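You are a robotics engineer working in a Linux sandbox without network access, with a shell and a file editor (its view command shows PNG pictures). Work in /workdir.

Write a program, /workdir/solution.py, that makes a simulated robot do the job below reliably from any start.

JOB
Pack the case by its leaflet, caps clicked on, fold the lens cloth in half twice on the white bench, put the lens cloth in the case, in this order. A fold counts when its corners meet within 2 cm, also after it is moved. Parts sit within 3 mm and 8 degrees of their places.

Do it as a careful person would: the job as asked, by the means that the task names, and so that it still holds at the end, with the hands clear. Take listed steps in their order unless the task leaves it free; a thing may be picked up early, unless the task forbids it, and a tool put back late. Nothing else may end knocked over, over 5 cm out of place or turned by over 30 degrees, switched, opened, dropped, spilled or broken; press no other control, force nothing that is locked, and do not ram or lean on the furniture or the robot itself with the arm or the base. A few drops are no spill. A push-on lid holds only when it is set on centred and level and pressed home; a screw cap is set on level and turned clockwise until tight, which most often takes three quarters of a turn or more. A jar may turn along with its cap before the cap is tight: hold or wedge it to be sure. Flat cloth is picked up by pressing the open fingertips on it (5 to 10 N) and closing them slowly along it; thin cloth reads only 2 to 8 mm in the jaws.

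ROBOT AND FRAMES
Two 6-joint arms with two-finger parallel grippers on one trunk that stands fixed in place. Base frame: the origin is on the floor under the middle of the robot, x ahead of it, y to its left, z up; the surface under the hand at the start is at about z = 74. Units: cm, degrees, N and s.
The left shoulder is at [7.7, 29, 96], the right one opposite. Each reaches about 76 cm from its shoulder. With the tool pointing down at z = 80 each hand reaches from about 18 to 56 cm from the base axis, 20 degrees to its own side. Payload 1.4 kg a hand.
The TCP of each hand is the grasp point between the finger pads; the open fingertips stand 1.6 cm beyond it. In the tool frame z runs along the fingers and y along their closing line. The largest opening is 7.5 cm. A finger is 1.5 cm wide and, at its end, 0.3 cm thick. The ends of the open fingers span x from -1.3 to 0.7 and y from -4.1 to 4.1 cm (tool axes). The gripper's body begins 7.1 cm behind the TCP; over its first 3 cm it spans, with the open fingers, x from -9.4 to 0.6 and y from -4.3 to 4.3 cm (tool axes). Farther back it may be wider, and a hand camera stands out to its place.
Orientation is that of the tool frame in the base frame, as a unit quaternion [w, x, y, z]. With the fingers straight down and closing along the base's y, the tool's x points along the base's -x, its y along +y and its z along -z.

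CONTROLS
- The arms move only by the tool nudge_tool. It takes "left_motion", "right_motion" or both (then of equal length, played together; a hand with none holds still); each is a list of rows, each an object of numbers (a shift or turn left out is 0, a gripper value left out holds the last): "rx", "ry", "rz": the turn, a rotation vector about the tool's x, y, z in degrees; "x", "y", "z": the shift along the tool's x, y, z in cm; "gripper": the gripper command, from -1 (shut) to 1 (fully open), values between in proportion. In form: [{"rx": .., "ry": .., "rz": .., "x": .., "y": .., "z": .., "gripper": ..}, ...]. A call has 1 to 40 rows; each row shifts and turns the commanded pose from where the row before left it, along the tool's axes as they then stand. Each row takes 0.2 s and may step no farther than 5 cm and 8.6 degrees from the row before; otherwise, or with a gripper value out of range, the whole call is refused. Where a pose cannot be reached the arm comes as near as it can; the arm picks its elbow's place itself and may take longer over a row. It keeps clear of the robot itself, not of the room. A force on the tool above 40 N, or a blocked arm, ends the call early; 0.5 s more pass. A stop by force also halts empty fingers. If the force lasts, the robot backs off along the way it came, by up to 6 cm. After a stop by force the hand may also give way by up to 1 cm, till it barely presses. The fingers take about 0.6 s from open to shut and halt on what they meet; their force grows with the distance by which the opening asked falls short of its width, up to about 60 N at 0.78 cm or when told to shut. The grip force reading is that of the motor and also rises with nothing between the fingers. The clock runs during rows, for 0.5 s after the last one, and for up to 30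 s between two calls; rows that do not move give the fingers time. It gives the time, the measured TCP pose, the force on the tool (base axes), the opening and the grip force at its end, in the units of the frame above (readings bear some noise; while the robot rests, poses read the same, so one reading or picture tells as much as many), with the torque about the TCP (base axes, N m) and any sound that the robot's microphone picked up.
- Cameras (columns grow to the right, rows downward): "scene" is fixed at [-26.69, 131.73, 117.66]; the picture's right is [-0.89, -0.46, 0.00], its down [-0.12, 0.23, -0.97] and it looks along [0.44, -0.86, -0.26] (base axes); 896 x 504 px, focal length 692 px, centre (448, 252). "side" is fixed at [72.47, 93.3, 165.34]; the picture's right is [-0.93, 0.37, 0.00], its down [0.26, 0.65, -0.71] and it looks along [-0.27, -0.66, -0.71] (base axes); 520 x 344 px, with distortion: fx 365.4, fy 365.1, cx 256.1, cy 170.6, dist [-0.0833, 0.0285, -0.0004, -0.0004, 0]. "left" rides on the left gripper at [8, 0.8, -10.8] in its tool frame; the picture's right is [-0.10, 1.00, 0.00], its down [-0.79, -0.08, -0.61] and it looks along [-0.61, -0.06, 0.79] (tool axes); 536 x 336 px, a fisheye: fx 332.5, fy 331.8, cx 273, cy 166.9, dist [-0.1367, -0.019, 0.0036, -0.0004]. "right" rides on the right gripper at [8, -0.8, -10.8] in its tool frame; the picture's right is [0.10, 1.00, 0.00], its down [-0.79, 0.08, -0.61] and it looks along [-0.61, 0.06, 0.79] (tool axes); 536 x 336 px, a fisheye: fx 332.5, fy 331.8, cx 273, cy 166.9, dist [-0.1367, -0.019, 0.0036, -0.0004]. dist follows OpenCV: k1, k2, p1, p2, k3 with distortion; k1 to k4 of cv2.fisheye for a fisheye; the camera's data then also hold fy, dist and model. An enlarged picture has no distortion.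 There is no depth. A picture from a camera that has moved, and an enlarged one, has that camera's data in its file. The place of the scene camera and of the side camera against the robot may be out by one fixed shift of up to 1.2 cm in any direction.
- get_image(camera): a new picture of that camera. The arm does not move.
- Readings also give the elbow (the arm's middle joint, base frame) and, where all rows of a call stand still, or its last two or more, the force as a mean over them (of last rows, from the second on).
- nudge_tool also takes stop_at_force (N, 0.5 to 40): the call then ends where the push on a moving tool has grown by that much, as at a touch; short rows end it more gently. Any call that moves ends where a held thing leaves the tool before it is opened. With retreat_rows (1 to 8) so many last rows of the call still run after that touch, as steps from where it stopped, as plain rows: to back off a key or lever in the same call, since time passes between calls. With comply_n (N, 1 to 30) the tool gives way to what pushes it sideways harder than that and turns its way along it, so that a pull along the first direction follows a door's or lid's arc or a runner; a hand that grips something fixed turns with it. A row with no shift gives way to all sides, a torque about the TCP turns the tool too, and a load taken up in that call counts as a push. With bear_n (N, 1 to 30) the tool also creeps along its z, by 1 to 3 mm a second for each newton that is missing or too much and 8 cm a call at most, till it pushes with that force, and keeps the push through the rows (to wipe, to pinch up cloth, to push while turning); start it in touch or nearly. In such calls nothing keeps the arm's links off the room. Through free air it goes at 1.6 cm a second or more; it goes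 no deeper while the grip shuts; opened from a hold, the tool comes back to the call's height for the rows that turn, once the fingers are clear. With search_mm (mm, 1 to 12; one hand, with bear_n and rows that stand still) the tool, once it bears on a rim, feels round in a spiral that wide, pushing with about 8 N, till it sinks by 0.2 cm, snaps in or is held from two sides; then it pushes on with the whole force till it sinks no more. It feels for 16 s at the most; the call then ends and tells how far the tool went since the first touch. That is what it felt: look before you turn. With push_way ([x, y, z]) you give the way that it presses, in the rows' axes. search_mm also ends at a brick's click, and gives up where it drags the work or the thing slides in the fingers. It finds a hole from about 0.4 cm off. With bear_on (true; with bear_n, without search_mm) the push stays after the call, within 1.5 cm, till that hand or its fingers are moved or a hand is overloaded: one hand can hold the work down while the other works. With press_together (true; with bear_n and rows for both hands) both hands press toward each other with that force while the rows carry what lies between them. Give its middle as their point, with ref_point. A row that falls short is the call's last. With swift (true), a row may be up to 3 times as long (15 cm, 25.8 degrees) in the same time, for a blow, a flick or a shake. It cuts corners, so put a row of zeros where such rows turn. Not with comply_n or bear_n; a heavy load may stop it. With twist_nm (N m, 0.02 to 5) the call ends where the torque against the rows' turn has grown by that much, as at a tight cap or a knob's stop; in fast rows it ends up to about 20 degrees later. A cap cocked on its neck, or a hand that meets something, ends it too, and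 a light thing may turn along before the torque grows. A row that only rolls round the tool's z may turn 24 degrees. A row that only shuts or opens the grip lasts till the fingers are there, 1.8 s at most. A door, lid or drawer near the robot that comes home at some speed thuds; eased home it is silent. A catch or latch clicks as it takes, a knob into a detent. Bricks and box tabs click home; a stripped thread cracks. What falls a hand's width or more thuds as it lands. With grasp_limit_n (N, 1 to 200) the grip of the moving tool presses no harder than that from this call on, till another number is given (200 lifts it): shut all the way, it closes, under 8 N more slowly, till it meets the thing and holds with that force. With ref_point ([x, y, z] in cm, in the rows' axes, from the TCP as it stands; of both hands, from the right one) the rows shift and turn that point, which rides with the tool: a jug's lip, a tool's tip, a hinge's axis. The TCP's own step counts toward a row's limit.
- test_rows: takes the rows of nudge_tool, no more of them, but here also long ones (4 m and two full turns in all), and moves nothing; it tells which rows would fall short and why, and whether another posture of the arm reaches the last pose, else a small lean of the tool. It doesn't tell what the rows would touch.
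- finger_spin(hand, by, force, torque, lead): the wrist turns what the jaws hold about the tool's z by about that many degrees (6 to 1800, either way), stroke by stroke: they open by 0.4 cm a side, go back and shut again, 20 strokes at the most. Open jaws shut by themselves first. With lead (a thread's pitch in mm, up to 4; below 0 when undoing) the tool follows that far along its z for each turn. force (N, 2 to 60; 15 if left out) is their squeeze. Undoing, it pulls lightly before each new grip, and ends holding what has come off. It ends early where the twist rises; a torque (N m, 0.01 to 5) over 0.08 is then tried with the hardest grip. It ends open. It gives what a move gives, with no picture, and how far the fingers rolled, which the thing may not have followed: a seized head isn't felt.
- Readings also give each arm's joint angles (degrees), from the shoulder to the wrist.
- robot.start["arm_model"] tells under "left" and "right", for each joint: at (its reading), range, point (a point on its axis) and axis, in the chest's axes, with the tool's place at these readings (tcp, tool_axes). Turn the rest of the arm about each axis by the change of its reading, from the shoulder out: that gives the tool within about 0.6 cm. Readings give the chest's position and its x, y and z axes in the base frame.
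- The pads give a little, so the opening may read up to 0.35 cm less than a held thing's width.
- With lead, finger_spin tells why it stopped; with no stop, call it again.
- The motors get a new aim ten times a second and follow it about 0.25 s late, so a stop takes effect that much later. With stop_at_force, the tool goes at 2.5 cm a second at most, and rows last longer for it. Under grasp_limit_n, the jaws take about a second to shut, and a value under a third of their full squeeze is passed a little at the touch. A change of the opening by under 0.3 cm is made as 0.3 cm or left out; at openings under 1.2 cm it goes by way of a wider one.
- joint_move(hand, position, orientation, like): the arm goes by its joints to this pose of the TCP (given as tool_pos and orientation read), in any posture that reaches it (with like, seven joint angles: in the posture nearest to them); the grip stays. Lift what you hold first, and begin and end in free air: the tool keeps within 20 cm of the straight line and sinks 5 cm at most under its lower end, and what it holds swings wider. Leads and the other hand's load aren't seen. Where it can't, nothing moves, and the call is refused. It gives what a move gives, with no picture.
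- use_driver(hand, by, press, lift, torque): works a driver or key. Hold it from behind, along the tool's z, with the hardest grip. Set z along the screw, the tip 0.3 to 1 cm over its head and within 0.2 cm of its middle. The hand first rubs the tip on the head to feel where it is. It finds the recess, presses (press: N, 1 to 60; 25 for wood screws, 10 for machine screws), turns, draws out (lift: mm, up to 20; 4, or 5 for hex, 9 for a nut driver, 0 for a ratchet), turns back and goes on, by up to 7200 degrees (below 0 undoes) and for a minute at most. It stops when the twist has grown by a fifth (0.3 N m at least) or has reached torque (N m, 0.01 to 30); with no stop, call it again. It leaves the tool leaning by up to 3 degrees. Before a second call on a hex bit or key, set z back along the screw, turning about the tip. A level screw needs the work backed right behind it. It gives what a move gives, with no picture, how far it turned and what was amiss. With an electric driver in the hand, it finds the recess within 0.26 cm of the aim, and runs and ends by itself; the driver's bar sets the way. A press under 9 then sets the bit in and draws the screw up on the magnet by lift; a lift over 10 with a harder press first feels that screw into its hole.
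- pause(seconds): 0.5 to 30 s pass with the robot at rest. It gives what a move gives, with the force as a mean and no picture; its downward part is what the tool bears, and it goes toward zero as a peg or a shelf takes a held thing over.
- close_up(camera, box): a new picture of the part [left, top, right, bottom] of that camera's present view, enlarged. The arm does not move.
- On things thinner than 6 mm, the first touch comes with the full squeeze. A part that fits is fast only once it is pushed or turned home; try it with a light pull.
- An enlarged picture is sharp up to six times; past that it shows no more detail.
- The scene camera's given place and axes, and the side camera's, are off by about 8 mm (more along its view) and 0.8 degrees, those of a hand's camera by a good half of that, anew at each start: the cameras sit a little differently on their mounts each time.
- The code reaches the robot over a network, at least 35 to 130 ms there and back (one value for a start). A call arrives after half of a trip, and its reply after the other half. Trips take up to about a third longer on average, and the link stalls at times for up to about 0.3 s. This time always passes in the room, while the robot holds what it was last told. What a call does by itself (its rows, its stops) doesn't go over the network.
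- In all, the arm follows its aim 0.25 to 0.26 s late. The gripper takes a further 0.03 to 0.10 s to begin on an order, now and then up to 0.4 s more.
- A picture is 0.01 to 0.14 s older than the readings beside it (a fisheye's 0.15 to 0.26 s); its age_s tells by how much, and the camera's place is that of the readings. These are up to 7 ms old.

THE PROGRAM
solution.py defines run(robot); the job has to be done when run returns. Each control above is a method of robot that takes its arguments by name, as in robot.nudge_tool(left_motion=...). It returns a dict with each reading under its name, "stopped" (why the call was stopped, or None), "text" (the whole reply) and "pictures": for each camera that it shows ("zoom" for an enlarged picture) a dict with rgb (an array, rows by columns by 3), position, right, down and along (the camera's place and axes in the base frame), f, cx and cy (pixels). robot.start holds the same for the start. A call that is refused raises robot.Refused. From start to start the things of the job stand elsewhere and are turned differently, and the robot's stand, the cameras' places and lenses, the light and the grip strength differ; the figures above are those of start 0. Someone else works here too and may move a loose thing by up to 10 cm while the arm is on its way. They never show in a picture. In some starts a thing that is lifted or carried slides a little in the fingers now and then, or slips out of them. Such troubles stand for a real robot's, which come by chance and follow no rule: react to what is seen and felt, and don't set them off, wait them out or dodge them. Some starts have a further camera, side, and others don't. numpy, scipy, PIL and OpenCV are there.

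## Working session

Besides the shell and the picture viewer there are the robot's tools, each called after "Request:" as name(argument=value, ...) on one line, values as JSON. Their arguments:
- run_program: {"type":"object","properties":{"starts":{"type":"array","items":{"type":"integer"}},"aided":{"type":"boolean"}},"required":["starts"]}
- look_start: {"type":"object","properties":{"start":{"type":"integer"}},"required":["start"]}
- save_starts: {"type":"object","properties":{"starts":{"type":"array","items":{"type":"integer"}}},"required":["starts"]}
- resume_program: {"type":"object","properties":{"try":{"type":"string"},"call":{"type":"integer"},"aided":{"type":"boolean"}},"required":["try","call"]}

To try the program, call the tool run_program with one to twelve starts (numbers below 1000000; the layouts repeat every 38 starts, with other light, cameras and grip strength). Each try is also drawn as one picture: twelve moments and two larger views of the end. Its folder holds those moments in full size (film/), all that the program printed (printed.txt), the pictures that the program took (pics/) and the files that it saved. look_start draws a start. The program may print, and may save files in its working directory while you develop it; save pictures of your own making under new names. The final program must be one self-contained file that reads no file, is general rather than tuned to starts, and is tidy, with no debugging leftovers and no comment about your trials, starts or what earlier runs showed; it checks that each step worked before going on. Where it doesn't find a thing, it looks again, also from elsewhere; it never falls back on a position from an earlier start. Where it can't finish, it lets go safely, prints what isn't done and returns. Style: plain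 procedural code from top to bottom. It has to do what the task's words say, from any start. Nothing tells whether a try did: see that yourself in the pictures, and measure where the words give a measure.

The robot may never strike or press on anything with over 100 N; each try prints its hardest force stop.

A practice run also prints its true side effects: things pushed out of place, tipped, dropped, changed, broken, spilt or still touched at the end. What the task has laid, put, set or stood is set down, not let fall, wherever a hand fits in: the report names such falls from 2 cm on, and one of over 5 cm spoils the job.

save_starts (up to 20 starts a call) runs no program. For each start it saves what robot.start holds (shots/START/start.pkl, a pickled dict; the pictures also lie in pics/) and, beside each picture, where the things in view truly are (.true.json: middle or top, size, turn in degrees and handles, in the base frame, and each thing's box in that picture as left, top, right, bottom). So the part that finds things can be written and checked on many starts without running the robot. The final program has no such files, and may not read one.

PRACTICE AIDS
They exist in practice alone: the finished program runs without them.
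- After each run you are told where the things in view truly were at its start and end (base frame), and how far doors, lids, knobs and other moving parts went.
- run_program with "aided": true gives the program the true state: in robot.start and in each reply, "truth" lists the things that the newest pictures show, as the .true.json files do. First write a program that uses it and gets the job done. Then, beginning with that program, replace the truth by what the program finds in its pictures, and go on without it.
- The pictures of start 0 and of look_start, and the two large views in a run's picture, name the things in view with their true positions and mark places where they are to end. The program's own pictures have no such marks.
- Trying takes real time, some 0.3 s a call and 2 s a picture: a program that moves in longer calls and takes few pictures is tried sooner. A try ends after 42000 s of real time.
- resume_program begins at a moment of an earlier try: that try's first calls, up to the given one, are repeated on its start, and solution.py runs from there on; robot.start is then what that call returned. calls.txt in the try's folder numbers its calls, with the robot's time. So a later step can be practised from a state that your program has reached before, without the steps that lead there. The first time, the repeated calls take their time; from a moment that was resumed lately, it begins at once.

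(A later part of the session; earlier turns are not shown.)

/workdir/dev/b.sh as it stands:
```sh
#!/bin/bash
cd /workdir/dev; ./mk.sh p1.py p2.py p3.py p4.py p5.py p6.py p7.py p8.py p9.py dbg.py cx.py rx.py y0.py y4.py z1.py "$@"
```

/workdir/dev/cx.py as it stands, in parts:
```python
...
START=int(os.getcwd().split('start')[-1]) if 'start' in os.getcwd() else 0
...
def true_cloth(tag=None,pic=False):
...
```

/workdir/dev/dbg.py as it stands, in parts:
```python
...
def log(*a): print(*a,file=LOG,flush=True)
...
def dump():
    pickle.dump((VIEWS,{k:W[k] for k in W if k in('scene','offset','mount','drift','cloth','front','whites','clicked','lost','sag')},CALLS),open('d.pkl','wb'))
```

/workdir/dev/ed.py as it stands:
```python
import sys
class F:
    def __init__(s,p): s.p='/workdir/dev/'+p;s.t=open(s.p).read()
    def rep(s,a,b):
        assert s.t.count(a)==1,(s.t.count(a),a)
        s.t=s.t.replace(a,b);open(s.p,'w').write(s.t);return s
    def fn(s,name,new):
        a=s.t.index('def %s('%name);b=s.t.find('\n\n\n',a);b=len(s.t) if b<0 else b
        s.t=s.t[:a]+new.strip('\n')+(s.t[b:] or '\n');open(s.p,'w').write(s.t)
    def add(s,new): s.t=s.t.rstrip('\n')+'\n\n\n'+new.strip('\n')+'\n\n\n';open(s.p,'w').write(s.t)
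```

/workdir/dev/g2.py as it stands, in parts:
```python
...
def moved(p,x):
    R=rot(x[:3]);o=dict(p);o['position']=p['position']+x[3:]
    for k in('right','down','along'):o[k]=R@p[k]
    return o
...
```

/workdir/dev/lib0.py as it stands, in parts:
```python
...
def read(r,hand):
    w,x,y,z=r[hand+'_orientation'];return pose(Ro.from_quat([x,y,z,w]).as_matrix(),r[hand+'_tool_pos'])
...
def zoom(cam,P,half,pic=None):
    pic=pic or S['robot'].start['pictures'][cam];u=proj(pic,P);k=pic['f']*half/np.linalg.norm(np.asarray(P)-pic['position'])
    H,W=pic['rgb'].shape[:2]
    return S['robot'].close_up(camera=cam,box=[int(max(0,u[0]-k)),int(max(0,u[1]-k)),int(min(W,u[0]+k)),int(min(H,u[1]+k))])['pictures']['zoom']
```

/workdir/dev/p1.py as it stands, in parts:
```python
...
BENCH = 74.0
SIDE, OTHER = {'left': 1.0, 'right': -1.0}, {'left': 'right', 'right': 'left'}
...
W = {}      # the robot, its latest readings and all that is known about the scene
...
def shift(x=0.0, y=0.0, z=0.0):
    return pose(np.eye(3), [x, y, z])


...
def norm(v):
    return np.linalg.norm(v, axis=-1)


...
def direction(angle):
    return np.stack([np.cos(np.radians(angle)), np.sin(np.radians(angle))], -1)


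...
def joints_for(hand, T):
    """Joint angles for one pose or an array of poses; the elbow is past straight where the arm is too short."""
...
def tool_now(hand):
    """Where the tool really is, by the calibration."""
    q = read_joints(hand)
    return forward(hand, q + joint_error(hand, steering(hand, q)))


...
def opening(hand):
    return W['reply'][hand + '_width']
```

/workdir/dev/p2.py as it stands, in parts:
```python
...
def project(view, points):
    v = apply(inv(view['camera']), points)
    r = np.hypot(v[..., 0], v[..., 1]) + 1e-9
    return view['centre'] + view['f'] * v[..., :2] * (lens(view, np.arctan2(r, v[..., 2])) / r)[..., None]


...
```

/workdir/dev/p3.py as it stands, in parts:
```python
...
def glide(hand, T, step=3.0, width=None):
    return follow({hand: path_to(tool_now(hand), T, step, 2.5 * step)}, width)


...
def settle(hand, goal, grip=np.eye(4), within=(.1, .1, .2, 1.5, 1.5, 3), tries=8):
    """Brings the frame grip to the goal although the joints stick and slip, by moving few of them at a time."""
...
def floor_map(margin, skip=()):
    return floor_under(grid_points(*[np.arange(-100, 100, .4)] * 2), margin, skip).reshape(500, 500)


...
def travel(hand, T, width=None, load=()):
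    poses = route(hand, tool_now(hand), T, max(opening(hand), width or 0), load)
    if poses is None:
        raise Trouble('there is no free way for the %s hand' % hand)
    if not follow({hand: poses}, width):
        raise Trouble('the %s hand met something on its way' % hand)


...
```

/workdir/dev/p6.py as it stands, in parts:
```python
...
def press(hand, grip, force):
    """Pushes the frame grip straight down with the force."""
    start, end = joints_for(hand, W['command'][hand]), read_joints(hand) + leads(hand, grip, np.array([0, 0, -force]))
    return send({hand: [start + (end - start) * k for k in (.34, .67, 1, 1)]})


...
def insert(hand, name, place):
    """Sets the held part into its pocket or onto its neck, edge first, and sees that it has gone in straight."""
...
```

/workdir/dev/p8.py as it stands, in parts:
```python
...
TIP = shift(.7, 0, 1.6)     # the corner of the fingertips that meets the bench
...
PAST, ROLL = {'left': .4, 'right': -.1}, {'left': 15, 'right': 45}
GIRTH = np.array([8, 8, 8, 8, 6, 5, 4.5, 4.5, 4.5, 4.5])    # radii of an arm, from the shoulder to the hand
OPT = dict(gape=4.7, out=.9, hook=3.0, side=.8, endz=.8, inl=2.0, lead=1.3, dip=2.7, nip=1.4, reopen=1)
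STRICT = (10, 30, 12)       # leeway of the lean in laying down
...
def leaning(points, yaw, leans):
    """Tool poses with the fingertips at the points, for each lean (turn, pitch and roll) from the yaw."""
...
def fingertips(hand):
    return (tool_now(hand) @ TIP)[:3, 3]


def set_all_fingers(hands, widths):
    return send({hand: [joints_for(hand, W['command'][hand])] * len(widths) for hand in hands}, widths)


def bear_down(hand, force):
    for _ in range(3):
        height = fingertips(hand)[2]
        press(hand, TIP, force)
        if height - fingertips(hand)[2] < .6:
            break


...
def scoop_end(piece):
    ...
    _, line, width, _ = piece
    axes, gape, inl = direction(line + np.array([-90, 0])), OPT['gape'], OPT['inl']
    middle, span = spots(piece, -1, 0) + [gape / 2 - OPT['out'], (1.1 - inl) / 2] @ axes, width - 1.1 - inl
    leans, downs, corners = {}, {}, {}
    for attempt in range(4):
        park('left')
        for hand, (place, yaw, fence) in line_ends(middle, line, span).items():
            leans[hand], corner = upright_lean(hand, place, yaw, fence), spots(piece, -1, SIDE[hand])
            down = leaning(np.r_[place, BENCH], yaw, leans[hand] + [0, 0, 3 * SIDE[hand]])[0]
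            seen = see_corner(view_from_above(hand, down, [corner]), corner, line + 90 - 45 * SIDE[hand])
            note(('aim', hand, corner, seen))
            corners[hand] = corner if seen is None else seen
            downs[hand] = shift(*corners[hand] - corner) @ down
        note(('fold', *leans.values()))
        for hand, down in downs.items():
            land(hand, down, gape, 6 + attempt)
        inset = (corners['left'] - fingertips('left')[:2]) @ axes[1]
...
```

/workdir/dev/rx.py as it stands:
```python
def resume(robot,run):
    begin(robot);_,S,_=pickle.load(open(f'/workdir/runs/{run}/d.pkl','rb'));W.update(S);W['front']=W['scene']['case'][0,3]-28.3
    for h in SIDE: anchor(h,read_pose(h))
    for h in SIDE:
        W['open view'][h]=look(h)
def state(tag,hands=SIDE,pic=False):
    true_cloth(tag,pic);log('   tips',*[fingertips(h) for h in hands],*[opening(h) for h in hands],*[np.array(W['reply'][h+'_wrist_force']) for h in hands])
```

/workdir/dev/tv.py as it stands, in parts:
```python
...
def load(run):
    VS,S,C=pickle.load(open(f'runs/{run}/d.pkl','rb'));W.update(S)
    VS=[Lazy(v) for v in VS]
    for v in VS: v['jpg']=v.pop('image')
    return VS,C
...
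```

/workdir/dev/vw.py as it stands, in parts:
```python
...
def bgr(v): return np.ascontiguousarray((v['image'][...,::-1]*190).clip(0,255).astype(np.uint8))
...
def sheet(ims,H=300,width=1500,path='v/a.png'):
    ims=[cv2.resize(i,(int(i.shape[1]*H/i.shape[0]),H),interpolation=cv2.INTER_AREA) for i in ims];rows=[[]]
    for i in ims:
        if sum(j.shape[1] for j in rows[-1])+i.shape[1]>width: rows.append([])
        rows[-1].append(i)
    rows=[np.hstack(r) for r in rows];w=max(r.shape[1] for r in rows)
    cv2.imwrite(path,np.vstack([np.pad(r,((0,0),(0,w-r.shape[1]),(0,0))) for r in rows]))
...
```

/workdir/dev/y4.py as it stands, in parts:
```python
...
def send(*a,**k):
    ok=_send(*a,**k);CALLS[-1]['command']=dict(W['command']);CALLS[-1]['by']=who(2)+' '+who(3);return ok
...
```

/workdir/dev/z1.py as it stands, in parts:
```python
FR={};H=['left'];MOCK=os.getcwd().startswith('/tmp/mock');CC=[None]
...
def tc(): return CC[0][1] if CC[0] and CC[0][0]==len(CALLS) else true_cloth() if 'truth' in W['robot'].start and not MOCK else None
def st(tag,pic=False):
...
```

```bash
cd /workdir/dev; cat > t91.py <<'EOF'
from vw import *
import re
ims=[]
for s in (501,505,513,520):
    run=f'083_start{s}';VS,C=load(run);n=int(re.search(r'STAGE PACKET call (\d+)',open(f'runs/{run}/log.txt').read())[1])
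    v=[v for v in VS if v['n']<n][-1];c=[c for c in C[:n] if c and 'corners' in c][-1]['corners']
    u,w=project(v,c.mean(0)).astype(int);im=np.pad(bgr(v),((80,80),(80,80),(0,0)))[w:w+160,u:u+160];ims.append(cv2.resize(im,None,fx=2,fy=2,interpolation=cv2.INTER_CUBIC))
import glob
ims2=[cv2.imread(sorted(glob.glob(f'runs/083_start{s}/z*rel2.png'))[0]) for s in (501,505,513,520)]
ims2=[cv2.resize(i,(320,188),interpolation=cv2.INTER_AREA) for i in ims2]
cv2.imwrite('v/a.png',np.vstack([np.hstack(ims),np.hstack(ims2)]))
EOF
python3 t91.py; cd ../runs;  for s in 500 502 504; do echo $s; grep -A50 "STAGE STRIP" 083_start$s/log.txt | grep -E "^(strip|shut2|laid2|rel2)" | ../dev/sq 140; done
```

```text
500
strip u [28.6 .5 . 28.2] v [-.4 -.4 . -.] z [.2 .2 .1 .1] max 28.6 w 7.47 7.47 [12.4 -.5 17.] 674
shut2 u [28.5 3.3 3.3 28.1] v [-.5 -.4 -.1 -.2] z [.2 .4 .2 .1] max 25.3 w .28 .25 [3.1 -2.1 -.3] 693
laid2 u [16.5 13. 12.9 15.5] v [.5 .3 .6 1.1] z [.1 1.6 1.4 .1] max 3.9 w .28 .25 [12.7 -1.5 .9] 704
rel2 u [16.1 15.8 14.9 15.1] v [.9 1. 1.5 1.4] z [.2 1. 1.2 .1] max 1.6 w 3.44 3.38 [13.5 -1.4 7.] 715
502
strip u [28.9 .8 . 28.1] v [.1 .2 . .1] z [.2 .1 .1 .1] max 28.9 w 7.5 7.5 [15.2 -2. 16.2] 536
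shut2 u [28.4 3.1 3.1 27.8] v [.1 -.4 -.2 -.1] z [.2 .8 .1 .1] max 25.3 w .17 .28 [2.8 -1.3 -.2] 556
shut2 u [28.2 3.1 3.1 27.7] v [-. -1.4 -.5 -.4] z [.2 2.3 .3 .1] max 25.2 w .24 .41 [2.8 -1.8 -.2] 575
laid2 u [15.5 12. 12. 15.1] v [1.9 .3 1.2 1.6] z [.2 3.1 1.1 .1] max 4.8 w .24 .41 [11.8 -.2 .7] 586
rel2 u [15.4 16.5 15.7 15.] v [1.9 2.1 2.5 1.5] z [.1 .4 1.1 .1] max 1.6 w 3.35 3.46 [12.6 -.2 6.8] 597
504
strip u [28.7 .6 . 28.2] v [.1 -.1 . -.2] z [.2 .2 .1 .1] max 28.7 w 7.5 7.45 [14.7 -3.4 16.3] 806
shut2 u [28.3 3. 3.1 27.8] v [-.1 -.5 -.5 -.4] z [.2 .7 .3 .1] max 25.3 w .84 .25 [3.1 -1.3 -.3] 828
shut2 u [27.3 2.4 2.4 26.9] v [-1.5 -.2 -.2 -1.7] z [.2 .5 .1 .1] max 24.9 w .57 .27 [2.4 -1.6 -.3] 847
laid2 u [13.7 10.1 10.3 13.3] v [-1. -1.1 -1.2 -1.3] z [.2 1.4 1. .1] max 3.8 w .5 .27 [10.3 -2.6 .7] 858
rel2 u [13.6 13.8 13.3 13.2] v [-.9 -1. -.8 -1.3] z [.2 .9 .8 .1] max 1.0 w 3.39 3.3 [10.9 -2.5 6.8] 869Traceback (most recent call last):
  File "/workdir/dev/t91.py", line 7, in <module>
    u,w=project(v,c.mean(0)).astype(int);im=np.pad(bgr(v),((80,80),(80,80),(0,0)))[w:w+160,u:u+160];ims.append(cv2.resize(im,None,fx=2,fy=2,interpolation=cv2.INTER_CUBIC))
                                                                                                               ~~~~~~~~~~^^^^^^^^^^^^^^^^^^^^^^^^^^^^^^^^^^^^^^^^^^^^^^^^^
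cv2.error: OpenCV(4.12.0) /io/opencv/modules/imgproc/src/resize.cpp:4208: error: (-215:Assertion failed) !ssize.empty() in function 'resize'
```

View /workdir/v/a.png

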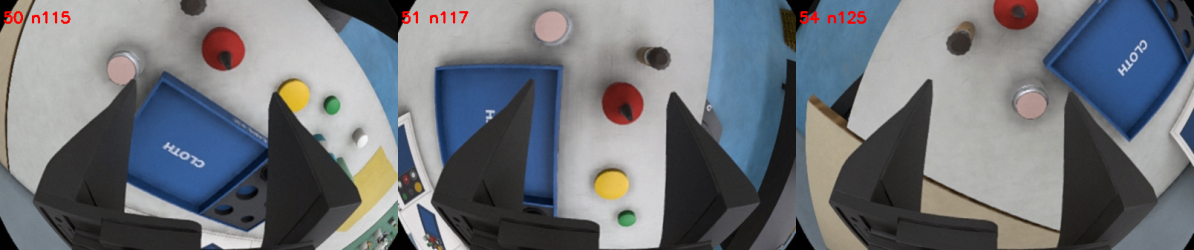

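```bash
cd /workdir/dev; cat > t91.py <<'EOF'
from vw import *
import re,glob
ims=[];SS=(501,505,513,520)
for s in SS:
    run=f'083_start{s}';VS,C=load(run);n=int(re.search(r'STAGE PACKET call (\d+)',open(f'runs/{run}/log.txt').read())[1])
    c=[c for c in C[:n] if c and 'corners' in c][-1]['corners']
    v=min([v for v in VS if n-7<v['n']<n],key=lambda v:norm(project(v,c.mean(0))-[270,100]))
    u,w=project(v,c.mean(0)).astype(int);print(u,w,v['camera'][:3,3]-c.mean(0));im=cv2.getRectSubPix(bgr(v),(160,160),(int(u),int(w)));ims.append(cv2.resize(im,None,fx=2,fy=2,interpolation=cv2.INTER_CUBIC))
ims2=[cv2.imread(sorted(glob.glob(f'runs/083_start{s}/z*rel2.png'))[0]) for s in SS]
ims2=[cv2.resize(i,(320,188),interpolation=cv2.INTER_AREA) for i in ims2]
cv2.imwrite('v/a.png',np.vstack([np.hstack(ims),np.hstack(ims2)]))
EOF
python3 t91.py
```

```text
315 133 [  2.42 -15.09  29.48]
290 189 [ -0.43 -12.34  30.51]
315 192 [-10.33  -8.18  29.68]
286 204 [ -7.79 -11.75  31.02]
```

View /workdir/v/a.png

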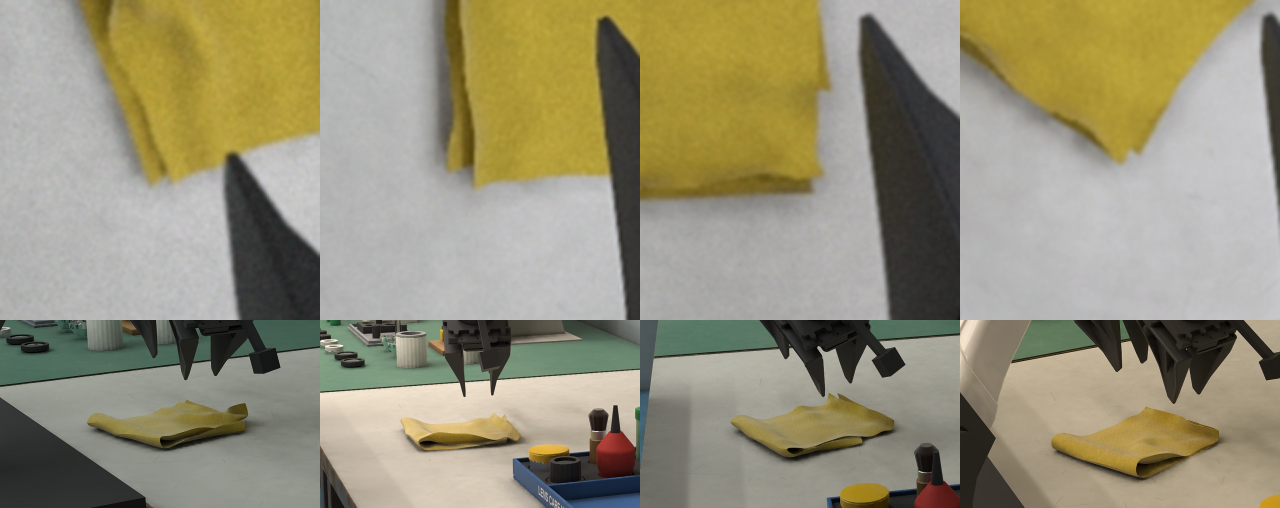

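```bash
cd /workdir/runs; for d in 075_* 076_* 077_*; do echo $d $(grep -E "^rel2" $d/log.txt | ../dev/sq 75) $(grep "PACKET call" $d/log.txt | cut -c1-40) $(tail -1 $d/calls.txt | cut -c1-8); done 2>/dev/null | grep rel2; cat ../dev/rx.py | head -5 >/dev/null; tail -3 083_start513/calls.txt | cut -c1-100
```

```text
077_start347 rel2 u [17.6 17. 16.7 16.7] v [-.2 -2.2 -2.1 -.2] z [.2 1.6 1.5 .1] max 2.5 PACKET call 136 (array([41.33, 20.64]), 151 279.
077_start350 rel2 u [15.5 17.1 16. 14.5] v [1.4 .7 1. .8] z [.1 .3 1.1 .1] max 2.6 w 3.4 PACKET call 146 (array([39.26, 23.5 ]), 165 320.
077_start353 rel2 u [16.5 17.2 15.6 15.3] v [2.6 2.4 2.8 2.2] z [.1 .2 1.1 .1] max 1.9 w PACKET call 117 (array([42.6 , 19.27]), 132 256.
077_start365 rel2 u [13.6 15.1 13.7 15.4] v [2.9 2.6 3.3 -.] z [.1 1.4 .6 .1] max 3.7 w PACKET call 139 (array([41.39, 21.15]), 158 285.
077_start372 rel2 u [17. 17.6 17.1 15.6] v [1.2 1.1 1. 1.7] z [.1 1.2 1.3 .1] max 2.4 w PACKET call 114 (array([42.53, 17.62]), 129 252.
077_start385 rel2 u [12.9 17. 3.4 13.9] v [. .3 -11.3 -.5] z [.1 1.2 1.4 .1] max 17.9 w PACKET call 155 (array([39.08, 20.4 ]), 174 342.
077_start410 rel2 u [2.3 4. 6.7 3.9] v [3.5 1.7 4.3 4.4] z [.2 .5 .2 .1] max 4.5 w 3.36 PACKET call 182 (array([34.26, 19.96]), 209 348.
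077_start422 rel2 u [14.8 16.1 15.1 15.8] v [5.4 5.2 4.4 3.3] z [.1 1.2 1.1 .1] max 2.3 PACKET call 111 (array([33.82, 21.81]), 126 252.
599 815.1 s get_image
600 815.1 s get_image
601 815.2 s get_image
```

```bash
cd /workdir/dev; cat > z3.py <<'EOF'

import re
def at(u,v,z=0): return np.r_[FR['o']+u*FR['u']+v*FR['v'],BENCH+z]
def setup(robot,run):
    resume(robot,run);W['floor']=floor_map(1.5);W['active']='left';a=float(re.search(r'\no \[.*\] (\S+)',open(f'/workdir/runs/{run}/log.txt').read())[1])
    c=true_cloth()[:,:2];FR.update(u=direction(a),v=direction(a+90),o=c[3],a=a);st('begin',1)
def post(u,v,z,yaw,pitch): return leaning(at(u,v,z),FR['a']+yaw,np.array([0,pitch,0.]))[0]
EOF
cat > x40.py <<'EOF'

def run(robot):
    setup(robot,'077_start%d'%START);hand='left'
    try:
        travel(hand,post(3,3,3,45,20),4.5);glide(hand,post(3,3,.6,45,20),1);settle(hand,post(3,3,.6,45,20),within=(.3,.3,.3,.7,.7,3));glide(hand,post(3,3,-.3,45,20),.4);st('down')
        for d in (1,0,-1,-2,-3):
            glide(hand,post(d,d,-.3,45,20),.4);st('push%d'%d)
            if d in(0,-3): zoom('p',7,2)
        glide(hand,post(1,1,.5,45,20),.5);st('back');zoom('b',7,4)
    except Exception: log(traceback.format_exc())
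EOF
./b.sh z3.py x40.py; cat > zs <<'EOF'
#!/bin/bash
# newest run: log and sheet of z pictures
d=$(ls -dt /workdir/runs/*/ | head -1); cat $d/log.txt | /workdir/dev/sq ${1:-125}; cd /workdir/dev; python3 -c "
from vw import *
import glob
f=sorted(glob.glob('$d/z*.png'))
if f: sheet([cv2.imread(i) for i in f],${2:-250})"
EOF
chmod +x zs
```

```text
(no output)
```

Request:
resume_program(try="077_start365", call=158, aided=true)

```text
start 365: the program ran to its end; ended at 309 s after 25 calls; force stops 0; side effects: none; picture: runs/084_start365/film.png
truly, at the start (base frame, cm): polish tin middle [35.1, -39.2, 75.6], turned 99.0 degrees; eye loupe middle [44.4, -17.0, 75.8], turned 0.0 degrees; lens brush middle [43.0, -9.6, 77.8], turned -24.0 degrees; dust blower middle [37.4, -20.7, 78.6], turned -95.0 degrees; swab tube middle [32.8, -27.6, 77.5], turned -59.0 degrees; lens cleaner middle [43.8, -31.3, 78.1], turned 73.0 degrees; cleaner cap middle [41.1, 3.3, 75.3], turned -56.0 degrees; swab cap middle [33.9, 7.1, 74.7], turned -25.0 degrees; polish cap middle [33.4, -12.1, 74.6], turned 20.0 degrees; lens cloth middle [51.1, 27.5, 74.0], its own corners [[40.8, 45.5, 74.1], [33.4, 18.4, 74.1], [60.6, 10.4, 74.1], [68.1, 37.5, 74.1]], 100% lying open; white bench top [64.0, 3.5, 74.0], turned -90.0 degrees; case top [58.0, -20.9, 74.5], turned -90.0 degrees; blue case middle [58.0, -14.5, 75.2], turned -90.0 degrees
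truly, at the end (base frame, cm): polish tin middle [35.1, -39.2, 75.6], turned 99.0 degrees; eye loupe middle [44.4, -17.0, 75.8], turned 0.0 degrees; lens brush middle [43.0, -9.6, 77.8], turned -24.0 degrees; dust blower middle [37.4, -20.7, 78.6], turned -95.0 degrees; swab tube middle [32.8, -27.6, 77.5], turned -59.0 degrees; lens cleaner middle [43.8, -31.3, 78.1], turned 73.0 degrees; cleaner cap middle [41.1, 3.3, 75.3], turned -56.0 degrees; swab cap middle [33.9, 7.1, 74.7], turned -25.0 degrees; polish cap middle [33.4, -12.1, 74.6], turned 20.0 degrees; lens cloth middle [42.6, 19.3, 74.4], its own corners [[48.4, 25.7, 74.1], [48.7, 24.7, 75.4], [48.5, 26.1, 74.5], [50.0, 23.0, 74.1]], 28% lying open; white bench top [64.0, 3.5, 74.0], turned -90.0 degrees; case top [58.0, -20.9, 74.5], turned -90.0 degrees; blue case middle [58.0, -14.5, 75.2], turned -90.0 degrees
```

```bash
/workdir/dev/zs
```

```text
begin u [-1.8 -.3 -1.6 .] v [2.9 2.6 3.3 .] z [.1 1.4 .6 .1] max 3.7 w 2.38 3.39 [-4.3 .2 6.4] 4
down u [-1.8 -.3 -1.6 .] v [2.9 2.6 3.3 .] z [.1 1.4 .6 .1] max 3.7 w 4.47 3.39 [2.9 3. -.2] 9
push1 u [-1.8 -.3 -1.6 .] v [2.9 2.6 3.3 .] z [.1 1.4 .6 .1] max 3.7 w 4.47 3.39 [1.2 1.2 -.3] 10
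push0 u [-1.8 -.9 -1.6 .] v [2.9 2.4 3.3 .] z [.1 1.5 .6 .1] max 3.7 w 4.47 3.39 [.4 .3 -.4] 11
push-1 u [-1.7 -2. -2. .] v [2.7 1.2 2.9 .] z [.1 1.5 1.2 .1] max 3.7 w 4.47 3.39 [-.7 -.9 -.3] 14
push-2 u [-2.6 -3. -3.3 -.3] v [2. .2 1.8 -.2] z [.1 1.5 .4 .1] max 3.6 w 4.47 3.39 [-1.7 -1.8 -.3] 15
push-3 u [-3.4 -3.9 -3.9 -.9] v [1.2 -.8 1. -.6] z [.1 1.5 .5 .1] max 3.4 w 4.47 3.39 [-2.7 -2.8 -.3] 16
back u [-2.9 -2.4 -2.9 -.8] v [1.7 .8 2.1 -.6] z [.1 1.4 .5 .1] max 3.5 w 4.47 3.39 [1. .9 .3] 19
```

View /workdir/v/a.png

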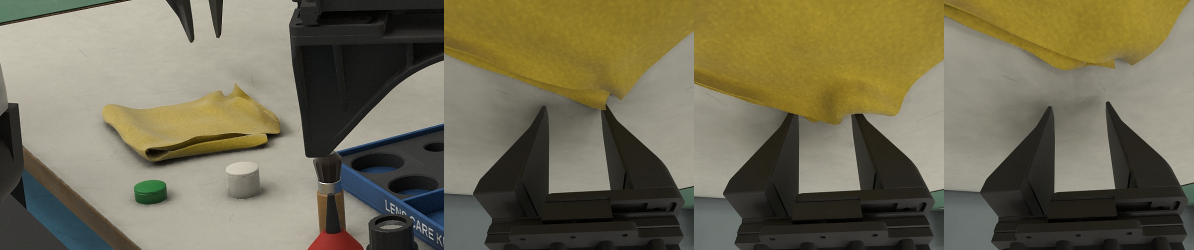

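```bash
cd /workdir/dev; cat >> z3.py <<'EOF'
def down_at(hand,u,v,yaw,pitch,w,z=-.3):
    travel(hand,post(u,v,4,yaw,pitch),w);glide(hand,post(u,v,.8,yaw,pitch),1);settle(hand,post(u,v,.8,yaw,pitch),within=(.3,.3,.3,.7,.7,3));glide(hand,post(u,v,z,yaw,pitch),.4)
def up(hand,z=5): glide(hand,shift(z=z)@tool_now(hand),1)
EOF
cat > x40.py <<'EOF'

def run(robot):
    setup(robot,'077_start%d'%START);hand='left'
    try:
        for pin in (0,1):
            c=true_cloth()[:,:2];FR['o']=c[3]
            if pin: down_at('right',-11,-11,90,20,3);bear_down('right',6);st('pin')
            down_at(hand,-5,5,-90,10,4);st('down')
            for d in (2,1,0,-1):
                glide(hand,post(-5,d+1.5,-.3,-90,10),.4);st('push%d'%d)
            zoom('p',7,0)
            glide(hand,post(-5,5,.5,-90,10),.5);st('back');up(hand)
        up('right');st('free',1)
    except Exception: log(traceback.format_exc())
EOF
./b.sh z3.py x40.py
```

```text
(no output)
```

Request:
resume_program(try="077_start365", call=158, aided=true)

```text
start 365: the program ran to its end; ended at 332 s after 42 calls; force stops 0; side effects: none; picture: runs/085_start365/film.png
truly, at the start (base frame, cm): polish tin middle [35.1, -39.2, 75.6], turned 99.0 degrees; eye loupe middle [44.4, -17.0, 75.8], turned 0.0 degrees; lens brush middle [43.0, -9.6, 77.8], turned -24.0 degrees; dust blower middle [37.4, -20.7, 78.6], turned -95.0 degrees; swab tube middle [32.8, -27.6, 77.5], turned -59.0 degrees; lens cleaner middle [43.8, -31.3, 78.1], turned 73.0 degrees; cleaner cap middle [41.1, 3.3, 75.3], turned -56.0 degrees; swab cap middle [33.9, 7.1, 74.7], turned -25.0 degrees; polish cap middle [33.4, -12.1, 74.6], turned 20.0 degrees; lens cloth middle [51.1, 27.5, 74.0], its own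 corners [[40.8, 45.5, 74.1], [33.4, 18.4, 74.1], [60.6, 10.4, 74.1], [68.1, 37.5, 74.1]], 100% lying open; white bench top [64.0, 3.5, 74.0], turned -90.0 degrees; case top [58.0, -20.9, 74.5], turned -90.0 degrees; blue case middle [58.0, -14.5, 75.2], turned -90.0 degrees
truly, at the end (base frame, cm): polish tin middle [35.1, -39.2, 75.6], turned 99.0 degrees; eye loupe middle [44.4, -17.0, 75.8], turned 0.0 degrees; lens brush middle [43.0, -9.6, 77.8], turned -24.0 degrees; dust blower middle [37.4, -20.7, 78.6], turned -95.0 degrees; swab tube middle [32.8, -27.6, 77.5], turned -59.0 degrees; lens cleaner middle [43.8, -31.3, 78.1], turned 73.0 degrees; cleaner cap middle [41.1, 3.3, 75.3], turned -56.0 degrees; swab cap middle [33.9, 7.1, 74.7], turned -25.0 degrees; polish cap middle [33.4, -12.1, 74.6], turned 20.0 degrees; lens cloth middle [43.4, 19.6, 74.4], its own corners [[49.6, 26.2, 74.1], [51.0, 25.7, 75.4], [50.0, 26.1, 74.1], [50.8, 23.1, 74.1]], 29% lying open; white bench top [64.0, 3.5, 74.0], turned -90.0 degrees; case top [58.0, -20.9, 74.5], turned -90.0 degrees; blue case middle [58.0, -14.5, 75.2], turned -90.0 degrees
```

```bash
/workdir/dev/zs
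```

```text
begin u [-1.8 -.3 -1.6 .] v [2.9 2.6 3.3 .] z [.1 1.4 .6 .1] max 3.7 w 2.38 3.39 [-4.4 .2 6.4] 4
down u [-1.8 -.3 -1.6 .] v [2.9 2.6 3.3 .] z [.1 1.4 .6 .1] max 3.7 w 3.97 3.39 [-5.2 4.9 -.4] 7
push2 u [-1.8 -.2 -1.5 .] v [2.9 2.7 3. .] z [.1 1.4 .4 .1] max 3.4 w 3.97 3.39 [-5. 3.7 -.4] 8
push1 u [-1.8 -.5 -1.3 .] v [2.9 2.6 2.2 .] z [.1 1.4 .1 .1] max 3.4 w 3.97 3.39 [-5. 2.6 -.3] 9
push0 u [-1.8 -.8 -1.4 .] v [2.2 2.1 1.3 .] z [. 1.3 .1 .2] max 2.8 w 3.97 3.39 [-5. 1.8 -.3] 10
push-1 u [-1.8 -.8 -1.4 -.1] v [1.2 1.4 .4 -.4] z [. 1.1 .1 .1] max 2.4 w 3.97 3.39 [-5. .9 -.3] 11
back u [-1.8 -.5 -1.4 -.] v [2.4 2.1 2.3 -.4] z [.1 1.4 .1 .1] max 3.3 w 3.97 3.39 [-5.1 5. .4] 14
pin u [-1.8 -.4 -1.4 -.] v [2.8 2.6 2.9 .1] z [.1 1.4 .1 .1] max 3.2 w 3.97 2.99 [-5.3 5.4 5.2] 19
down u [-1.8 -.4 -1.4 -.] v [2.8 2.6 2.9 .1] z [.1 1.4 .1 .1] max 3.2 w 3.97 2.99 [-5.2 5.1 -.4] 22
push2 u [-1.8 -.4 -1.4 -.] v [2.8 2.6 2.9 .1] z [.1 1.4 .1 .1] max 3.2 w 3.97 2.99 [-5.1 4.4 -.3] 23
 ! 24 None left hand out of reach, approached as far as the arm can: row 5 (row 5: the arm would meet the other arm; short by
push1 u [-1.8 -.4 -1.4 -.] v [2.8 2.6 2.9 .1] z [.1 1.4 .1 .1] max 3.2 w 3.97 2.99 [-5. 4.4 -.4] 25
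 ! 26 None left hand out of reach, approached as far as the arm can: row 4 (row 4: the arm would meet the other arm; short by
push0 u [-1.8 -.4 -1.4 -.] v [2.8 2.6 2.9 .1] z [.1 1.4 .1 .1] max 3.2 w 3.97 2.99 [-5.1 4.5 -.4] 27
 ! 28 None left hand out of reach, approached as far as the arm can: row 4 (row 4: the arm would meet the other arm; short by
push-1 u [-1.8 -.4 -1.4 -.] v [2.8 2.6 2.9 .1] z [.1 1.4 .1 .1] max 3.2 w 3.97 2.99 [-5.1 4.4 -.3] 29
back u [-1.9 -.4 -1.4 -.] v [2.9 2.7 2.9 .1] z [.1 1.4 .1 .1] max 3.3 w 3.97 2.99 [-5. 5.1 .3] 32
free u [-1.9 -.4 -1.4 -.] v [2.9 2.7 2.9 .1] z [.1 1.4 .1 .1] max 3.3 w 3.97 2.99 [-5.2 5. 5.] 34
```

```bash
cd /workdir/dev; cat > z4.py <<'EOF'

def pack_case(): pass
def verdict(): pass
def stow(*a): pass
_run4=run
def run(robot):
    OPT.update(VAR.get(START,{}));ROLL['left']=OPT.get('roll',ROLL['left'])
    if START in VAR: print(VAR[START])
    try: _run4(robot)
    except Exception: log(traceback.format_exc());print('CRASH',traceback.format_exc()[-200:])
    dump()
VAR={}
def tipstate(tag,way,stays):
    r=tc();c=np.zeros((4,3)) if r is None else np.c_[(r[:,:2]-FR['o'])@np.c_[FR['u'],[-FR['u'][1],FR['u'][0]]],r[:,2]-74]
    log('  ',tag,*['| %.2f %.1f %.1f'%(fingertips(h)@way+opening(h)/2-stays[h],np.degrees(tool_now(h)[2,1]*np.sign(tool_now(h)[:3,1]@way)),opening(h)) for h in SIDE],c[:,0].round(1),c[1:3,2].round(1))
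EOF
cat > x41.py <<'EOF'

_pinch=pinch
def pinch(hands,width,force,sweep=None):
    if sweep is None: return _pinch(hands,width,force)
    way=sweep;stays={h:fingertips(h)@way+opening(h)/2 for h in SIDE};tipstate('land',way,stays);todo=list(SIDE);lead=dict.fromkeys(SIDE,0)
    for k in range(10):
        before={h:fingertips(h)@way for h in todo};set_all_fingers(todo,[width-.6]*2);moved={h:fingertips(h)@way-before[h] for h in todo}
        tipstate('test '+' '.join('%s%.2f'%(h[0],moved[h]) for h in todo),way,stays);set_all_fingers(todo,[width]*2)
        todo=[h for h in todo if moved[h]<.05]
        if not todo: break
        send({h:[joints_for(h,shift(*.3*way)@W['command'][h])] for h in todo})
    start=dict(W['command']);widths=np.r_[np.arange(width-.35,1.25,-.35),0,0]
    for part in np.array_split(widths,4):
        send({h:[joints_for(h,shift(*way*(width-max(w,.6))/2)@start[h]) for w in part] for h in SIDE},part);tipstate('close',way,stays)
    for h in SIDE: press(h,TIP,0)
    return min(map(opening,SIDE))
EOF
python3 - <<'EOF'
import sys; sys.path.insert(0,'/workdir/dev')
from ed import F
f=F('p8.py')
f.rep("[0, 0, 3 * SIDE[hand]]","[0, 0, OPT['tilt'] * SIDE[hand]]");f.rep("OPT = dict(","OPT = dict(tilt=4.5, ");f.rep("hook=3.0, side=.8","hook=3.4, side=1.0")
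EOF
./b.sh z4.py x41.py && timeout 500 python3 mock.py 23 && grep -E "land|test|close" /tmp/mock/log.txt | head -3
```

```text
MOCK 23 done 109 calls 250 s sim 49 s real
   land | 0.00 1.8 4.7 | 0.00 1.1 4.7 [0. 0. 0. 0.] [0. 0.]
   test l0.00 r-0.00 | -0.30 1.8 4.1 | -0.30 1.1 4.1 [0. 0. 0. 0.] [0. 0.]
   test l0.39 r0.00 | 0.01 1.8 4.1 | -0.10 1.1 4.1 [0. 0. 0. 0.] [0. 0.]
```

Request:
run_program(starts=[1049,1034,1037,1031,1030,1056], aided=true)

```text
start 1049: the program ran to its end; ended at 290 s after 158 calls; force stops 0; side effects: none; picture: runs/086_start1049/film.png
truly, at the start (base frame, cm): polish tin middle [35.1, -39.2, 75.6], turned 99.0 degrees; eye loupe middle [44.4, -17.0, 75.8], turned 0.0 degrees; lens brush middle [43.0, -9.6, 77.8], turned -24.0 degrees; dust blower middle [37.4, -20.7, 78.6], turned -95.0 degrees; swab tube middle [32.8, -27.6, 77.5], turned -59.0 degrees; lens cleaner middle [43.8, -31.3, 78.1], turned 73.0 degrees; cleaner cap middle [41.1, 3.3, 75.3], turned -56.0 degrees; swab cap middle [33.9, 7.1, 74.7], turned -25.0 degrees; polish cap middle [33.4, -12.1, 74.6], turned 20.0 degrees; lens cloth middle [51.1, 27.5, 74.0], its own corners [[40.8, 45.5, 74.1], [33.4, 18.4, 74.1], [60.6, 10.4, 74.1], [68.1, 37.5, 74.1]], 100% lying open; white bench top [64.0, 3.5, 74.0], turned -90.0 degrees; case top [58.0, -20.9, 74.5], turned -90.0 degrees; blue case middle [58.0, -14.5, 75.2], turned -90.0 degrees
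truly, at the end (base frame, cm): polish tin middle [35.1, -39.2, 75.6], turned 99.0 degrees; eye loupe middle [44.4, -17.0, 75.8], turned 0.0 degrees; lens brush middle [43.0, -9.6, 77.8], turned -24.0 degrees; dust blower middle [37.4, -20.7, 78.6], turned -95.0 degrees; swab tube middle [32.8, -27.6, 77.5], turned -59.0 degrees; lens cleaner middle [43.8, -31.3, 78.1], turned 73.0 degrees; cleaner cap middle [41.1, 3.3, 75.3], turned -56.0 degrees; swab cap middle [33.9, 7.1, 74.7], turned -25.0 degrees; polish cap middle [33.4, -12.1, 74.6], turned 20.0 degrees; lens cloth middle [43.7, 18.8, 74.4], its own corners [[51.6, 24.9, 74.2], [52.1, 23.6, 74.2], [50.2, 24.1, 75.1], [50.7, 24.3, 74.1]], 27% lying open; white bench top [64.0, 3.5, 74.0], turned -90.0 degrees; case top [58.0, -20.9, 74.5], turned -90.0 degrees
fold 1 gap 0.4 -0.1 shear -0.4 -0.4 rel2 2.2/2.0

start 1034: the program ran to its end; ended at 338 s after 167 calls; force stops 0; side effects: none; picture: runs/086_start1034/film.png
truly, at the start (base frame, cm): polish tin middle [41.2, -10.8, 75.6], turned -3.0 degrees; eye loupe middle [34.8, -17.7, 75.8], turned 104.0 degrees; lens brush middle [42.3, -1.6, 77.8], turned 65.0 degrees; dust blower middle [47.3, -39.2, 78.6], turned 63.0 degrees; swab tube middle [33.3, -25.2, 77.5], turned -130.0 degrees; lens cleaner middle [42.4, -24.7, 78.1], turned -38.0 degrees; cleaner cap middle [41.7, 9.1, 75.3], turned -91.0 degrees; swab cap middle [32.6, 3.0, 74.7], turned 162.0 degrees; polish cap middle [43.9, -18.2, 74.6], turned 85.0 degrees; lens cloth middle [54.9, 33.3, 74.0], its own corners [[37.9, 45.0, 74.1], [43.0, 17.3, 74.1], [71.0, 22.0, 74.1], [65.9, 49.7, 74.1]], 100% lying open; white bench top [64.0, 8.5, 74.0], turned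 -90.0 degrees; case top [58.0, -15.9, 74.5], turned -90.0 degrees; blue case middle [58.0, -9.5, 75.2], turned -90.0 degrees
truly, at the end (base frame, cm): polish tin middle [41.2, -10.8, 75.6], turned -3.0 degrees; eye loupe middle [34.8, -17.7, 75.8], turned 104.0 degrees; lens brush middle [42.3, -1.6, 77.8], turned 65.0 degrees; dust blower middle [47.3, -39.2, 78.6], turned 63.0 degrees; swab tube middle [33.3, -25.2, 77.5], turned -130.0 degrees; lens cleaner middle [42.4, -24.7, 78.1], turned -38.0 degrees; cleaner cap middle [41.7, 9.1, 75.3], turned -91.0 degrees; swab cap middle [32.6, 3.0, 74.7], turned 162.0 degrees; polish cap middle [43.9, -18.2, 74.6], turned 85.0 degrees; lens cloth middle [43.5, 23.0, 74.6], its own corners [[46.3, 32.0, 74.1], [48.5, 31.7, 74.4], [47.7, 29.9, 75.5], [46.2, 30.8, 74.1]], 26% lying open; white bench top [64.0, 8.5, 74.0], turned -90.0 degrees; case top [58.0, -15.9, 74.5], turned -90.0 degrees
fold 1 gap 0.4 0.1 shear -0.7 -0.7 rel2 2.9/2.5

start 1037: the program ran to its end; ended at 461 s after 249 calls; force stops 0; side effects: none; picture: runs/086_start1037/film.png
truly, at the start (base frame, cm): polish tin middle [38.0, -22.0, 75.6], turned -149.0 degrees; eye loupe middle [39.4, -46.9, 75.8], turned -65.0 degrees; lens brush middle [28.4, -19.5, 77.8], turned 173.0 degrees; dust blower middle [30.0, -39.6, 78.6], turned -156.0 degrees; swab tube middle [38.0, -32.6, 77.5], turned -173.0 degrees; lens cleaner middle [34.2, -14.1, 78.1], turned 105.0 degrees; cleaner cap middle [33.0, -5.1, 75.3], turned 153.0 degrees; swab cap middle [38.8, -6.2, 74.7], turned -56.0 degrees; polish cap middle [29.2, -28.3, 74.6], turned 79.0 degrees; lens cloth middle [51.2, 20.3, 74.0], its own corners [[39.4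, 37.3, 74.1], [34.4, 9.7, 74.1], [62.2, 4.1, 74.1], [67.3, 31.7, 74.1]], 100% lying open; white bench top [59.0, -6.5, 74.0], turned -90.0 degrees; case top [53.0, -30.9, 74.5], turned -90.0 degrees; blue case middle [53.0, -24.5, 75.2], turned -90.0 degrees
truly, at the end (base frame, cm): polish tin middle [38.0, -22.0, 75.6], turned -149.0 degrees; eye loupe middle [39.4, -46.9, 75.8], turned -65.0 degrees; lens brush middle [28.4, -19.5, 77.8], turned 173.0 degrees; dust blower middle [30.0, -39.6, 78.6], turned -156.0 degrees; swab tube middle [38.0, -32.6, 77.5], turned -173.0 degrees; lens cleaner middle [34.2, -14.1, 78.1], turned 105.0 degrees; cleaner cap middle [33.0, -5.1, 75.3], turned 153.0 degrees; swab cap middle [38.8, -6.2, 74.7], turned -56.0 degrees; polish cap middle [29.2, -28.3, 74.6], turned 79.0 degrees; lens cloth middle [40.8, 13.0, 74.5], its own corners [[45.4, 22.5, 74.1], [43.8, 20.9, 74.9], [38.3, 9.6, 74.8], [45.3, 20.1, 74.1]], 26% lying open; white bench top [59.0, -6.5, 74.0], turned -90.0 degrees; case top [53.0, -30.9, 74.5], turned -90.0 degrees; lamp hood middle [47.5, 73.0, 76.8], turned -90.0 degrees
fold 1 gap -0.5 2.9 shear -2.7 -2.6 rel2 14.7/14.7

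start 1031: the program ran to its end; ended at 394 s after 220 calls; force stops 0; side effects: none; picture: runs/086_start1031/film.png
truly, at the start (base frame, cm): polish tin middle [38.4, -30.8, 75.6], turned 38.0 degrees; eye loupe middle [37.1, -14.2, 75.8], turned -1.0 degrees; lens brush middle [30.1, -13.9, 77.8], turned -83.0 degrees; dust blower middle [44.8, -44.4, 78.6], turned 178.0 degrees; swab tube middle [28.4, -23.6, 77.5], turned 72.0 degrees; lens cleaner middle [37.7, -4.5, 78.1], turned 145.0 degrees; cleaner cap middle [31.8, 7.7, 75.3], turned 27.0 degrees; swab cap middle [33.0, 2.2, 74.7], turned 22.0 degrees; polish cap middle [36.9, -22.5, 74.6], turned -29.0 degrees; lens cloth middle [47.9, 27.9, 74.0], its own corners [[32.5, 41.6, 74.1], [34.2, 13.5, 74.1], [62.5, 14.7, 74.1], [60.8, 42.8, 74.1]], 100% lying open; white bench top [59.0, 3.5, 74.0], turned -90.0 degrees; case top [53.0, -20.9, 74.5], turned -90.0 degrees; blue case middle [53.0, -14.5, 75.2], turned -90.0 degrees
truly, at the end (base frame, cm): polish tin middle [38.4, -30.8, 75.6], turned 38.0 degrees; eye loupe middle [37.1, -14.2, 75.8], turned -1.0 degrees; lens brush middle [30.1, -13.9, 77.8], turned -83.0 degrees; dust blower middle [44.8, -44.4, 78.6], turned 178.0 degrees; swab tube middle [28.4, -23.6, 77.5], turned 72.0 degrees; lens cleaner middle [37.7, -4.5, 78.1], turned 145.0 degrees; cleaner cap middle [31.8, 7.7, 75.3], turned 27.0 degrees; swab cap middle [33.0, 2.2, 74.7], turned 22.0 degrees; polish cap middle [36.9, -22.5, 74.6], turned -29.0 degrees; lens cloth middle [42.8, 20.9, 74.5], its own corners [[48.7, 27.9, 74.1], [51.9, 26.3, 75.1], [48.9, 26.8, 75.8], [49.4, 24.7, 74.1]], 28% lying open; white bench top [59.0, 3.5, 74.0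], turned -90.0 degrees; case top [53.0, -20.9, 74.5], turned -90.0 degrees
fold 1 gap -0.0 -0.2 shear -0.3 -0.2 rel2 3.7/3.6

start 1030: the program ran to its end; ended at 556 s after 318 calls; force stops 0; side effects: none; picture: runs/086_start1030/film.png
truly, at the start (base frame, cm): polish tin middle [31.2, -34.3, 75.6], turned -82.0 degrees; eye loupe middle [37.9, -22.4, 75.8], turned -93.0 degrees; lens brush middle [37.7, -28.2, 77.8], turned 51.0 degrees; dust blower middle [34.0, -43.2, 78.6], turned 106.0 degrees; swab tube middle [38.0, -8.8, 77.5], turned -84.0 degrees; lens cleaner middle [29.7, -26.4, 78.1], turned -116.0 degrees; cleaner cap middle [36.3, -3.0, 75.3], turned 171.0 degrees; swab cap middle [28.4, -4.0, 74.7], turned -64.0 degrees; polish cap middle [29.4, -19.3, 74.6], turned -78.0 degrees; lens cloth middle [47.6, 25.7, 74.0], its own corners [[33.2, 40.5, 74.1], [32.8, 12.4, 74.1], [61.1, 11.4, 74.1], [61.6, 39.5, 74.1]], 100% lying open; white bench top [59.0, -1.5, 74.0], turned -90.0 degrees; case top [53.0, -25.9, 74.5], turned -90.0 degrees; blue case middle [53.0, -19.5, 75.2], turned -90.0 degrees
truly, at the end (base frame, cm): polish tin middle [31.2, -34.3, 75.6], turned -82.0 degrees; eye loupe middle [37.9, -22.4, 75.8], turned -93.0 degrees; lens brush middle [37.7, -28.2, 77.8], turned 51.0 degrees; dust blower middle [34.0, -43.2, 78.6], turned 106.0 degrees; swab tube middle [38.0, -8.8, 77.5], turned -84.0 degrees; lens cleaner middle [29.7, -26.4, 78.1], turned -116.0 degrees; cleaner cap middle [36.3, -3.0, 75.3], turned 171.0 degrees; swab cap middle [28.4, -4.0, 74.7], turned -64.0 degrees; polish cap middle [29.4, -19.3, 74.6], turned -78.0 degrees; lens cloth middle [39.9, 18.5, 74.3], its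 own corners [[53.5, 26.5, 74.1], [28.4, 24.9, 74.1], [29.6, 24.8, 74.1], [53.5, 25.2, 74.1]], 49% lying open; white bench top [59.0, -1.5, 74.0], turned -90.0 degrees; case top [53.0, -25.9, 74.5], turned -90.0 degrees; blue case middle [53.0, -19.5, 75.2], turned -90.0 degrees
fold 1 gap 0.9 -0.1 shear -0.3 -0.3 Not done: folding the cloth, putting the cloth in the case, as the cloth does not get folded.

start 1056: the program ran to its end; ended at 308 s after 161 calls; force stops 0; side effects: none; picture: runs/086_start1056/film.png
truly, at the start (base frame, cm): polish tin middle [40.2, -47.1, 75.6], turned -83.0 degrees; eye loupe middle [38.0, -30.1, 75.8], turned 155.0 degrees; lens brush middle [36.6, -22.4, 77.8], turned -58.0 degrees; dust blower middle [31.2, -43.0, 78.6], turned -77.0 degrees; swab tube middle [24.5, -21.0, 77.5], turned 141.0 degrees; lens cleaner middle [35.8, -13.5, 78.1], turned 143.0 degrees; cleaner cap middle [41.7, -3.5, 75.3], turned -29.0 degrees; swab cap middle [30.8, -3.3, 74.7], turned 1.0 degrees; polish cap middle [30.8, -22.9, 74.6], turned -96.0 degrees; lens cloth middle [46.5, 15.8, 74.0], its own corners [[27.8, 24.5, 74.1], [37.6, -1.7, 74.1], [64.3, 7.4, 74.1], [54.6, 33.8, 74.1]], 100% lying open; white bench top [59.0, -6.5, 74.0], turned -90.0 degrees; case top [53.0, -30.9, 74.5], turned -90.0 degrees; blue case middle [53.0, -24.5, 75.2], turned -90.0 degrees
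truly, at the end (base frame, cm): polish tin middle [40.2, -47.1, 75.6], turned -83.0 degrees; eye loupe middle [38.0, -30.1, 75.8], turned 155.0 degrees; lens brush middle [36.6, -22.4, 77.8], turned -58.0 degrees; dust blower middle [31.2, -43.0, 78.6], turned -77.0 degrees; swab tube middle [24.5, -21.0, 77.5], turned 141.0 degrees; lens cleaner middle [35.8, -13.5, 78.1], turned 143.0 degrees; cleaner cap middle [41.7, -3.5, 75.3], turned -29.0 degrees; swab cap middle [30.8, -3.3, 74.7], turned 1.0 degrees; polish cap middle [30.8, -22.9, 74.6], turned -96.0 degrees; lens cloth middle [40.2, 11.2, 74.5], its own corners [[45.9, 18.9, 74.1], [46.6, 18.1, 74.5], [45.7, 18.4, 75.3], [45.4, 18.8, 74.1]], 27% lying open; white bench top [59.0, -6.5, 74.0], turned -90.0 degrees; case top [53.0, -30.9, 74.5], turned -90.0 degrees; lamp hood middle [47.5, 73.0, 76.8], turned -90.0 degrees; spot lens middle [37.5, 76.5, 74.5], turned -90.0 degrees
fold 1 gap -0.5 -0.3 shear -0.6 -0.8 rel2 1.4/1.4
```

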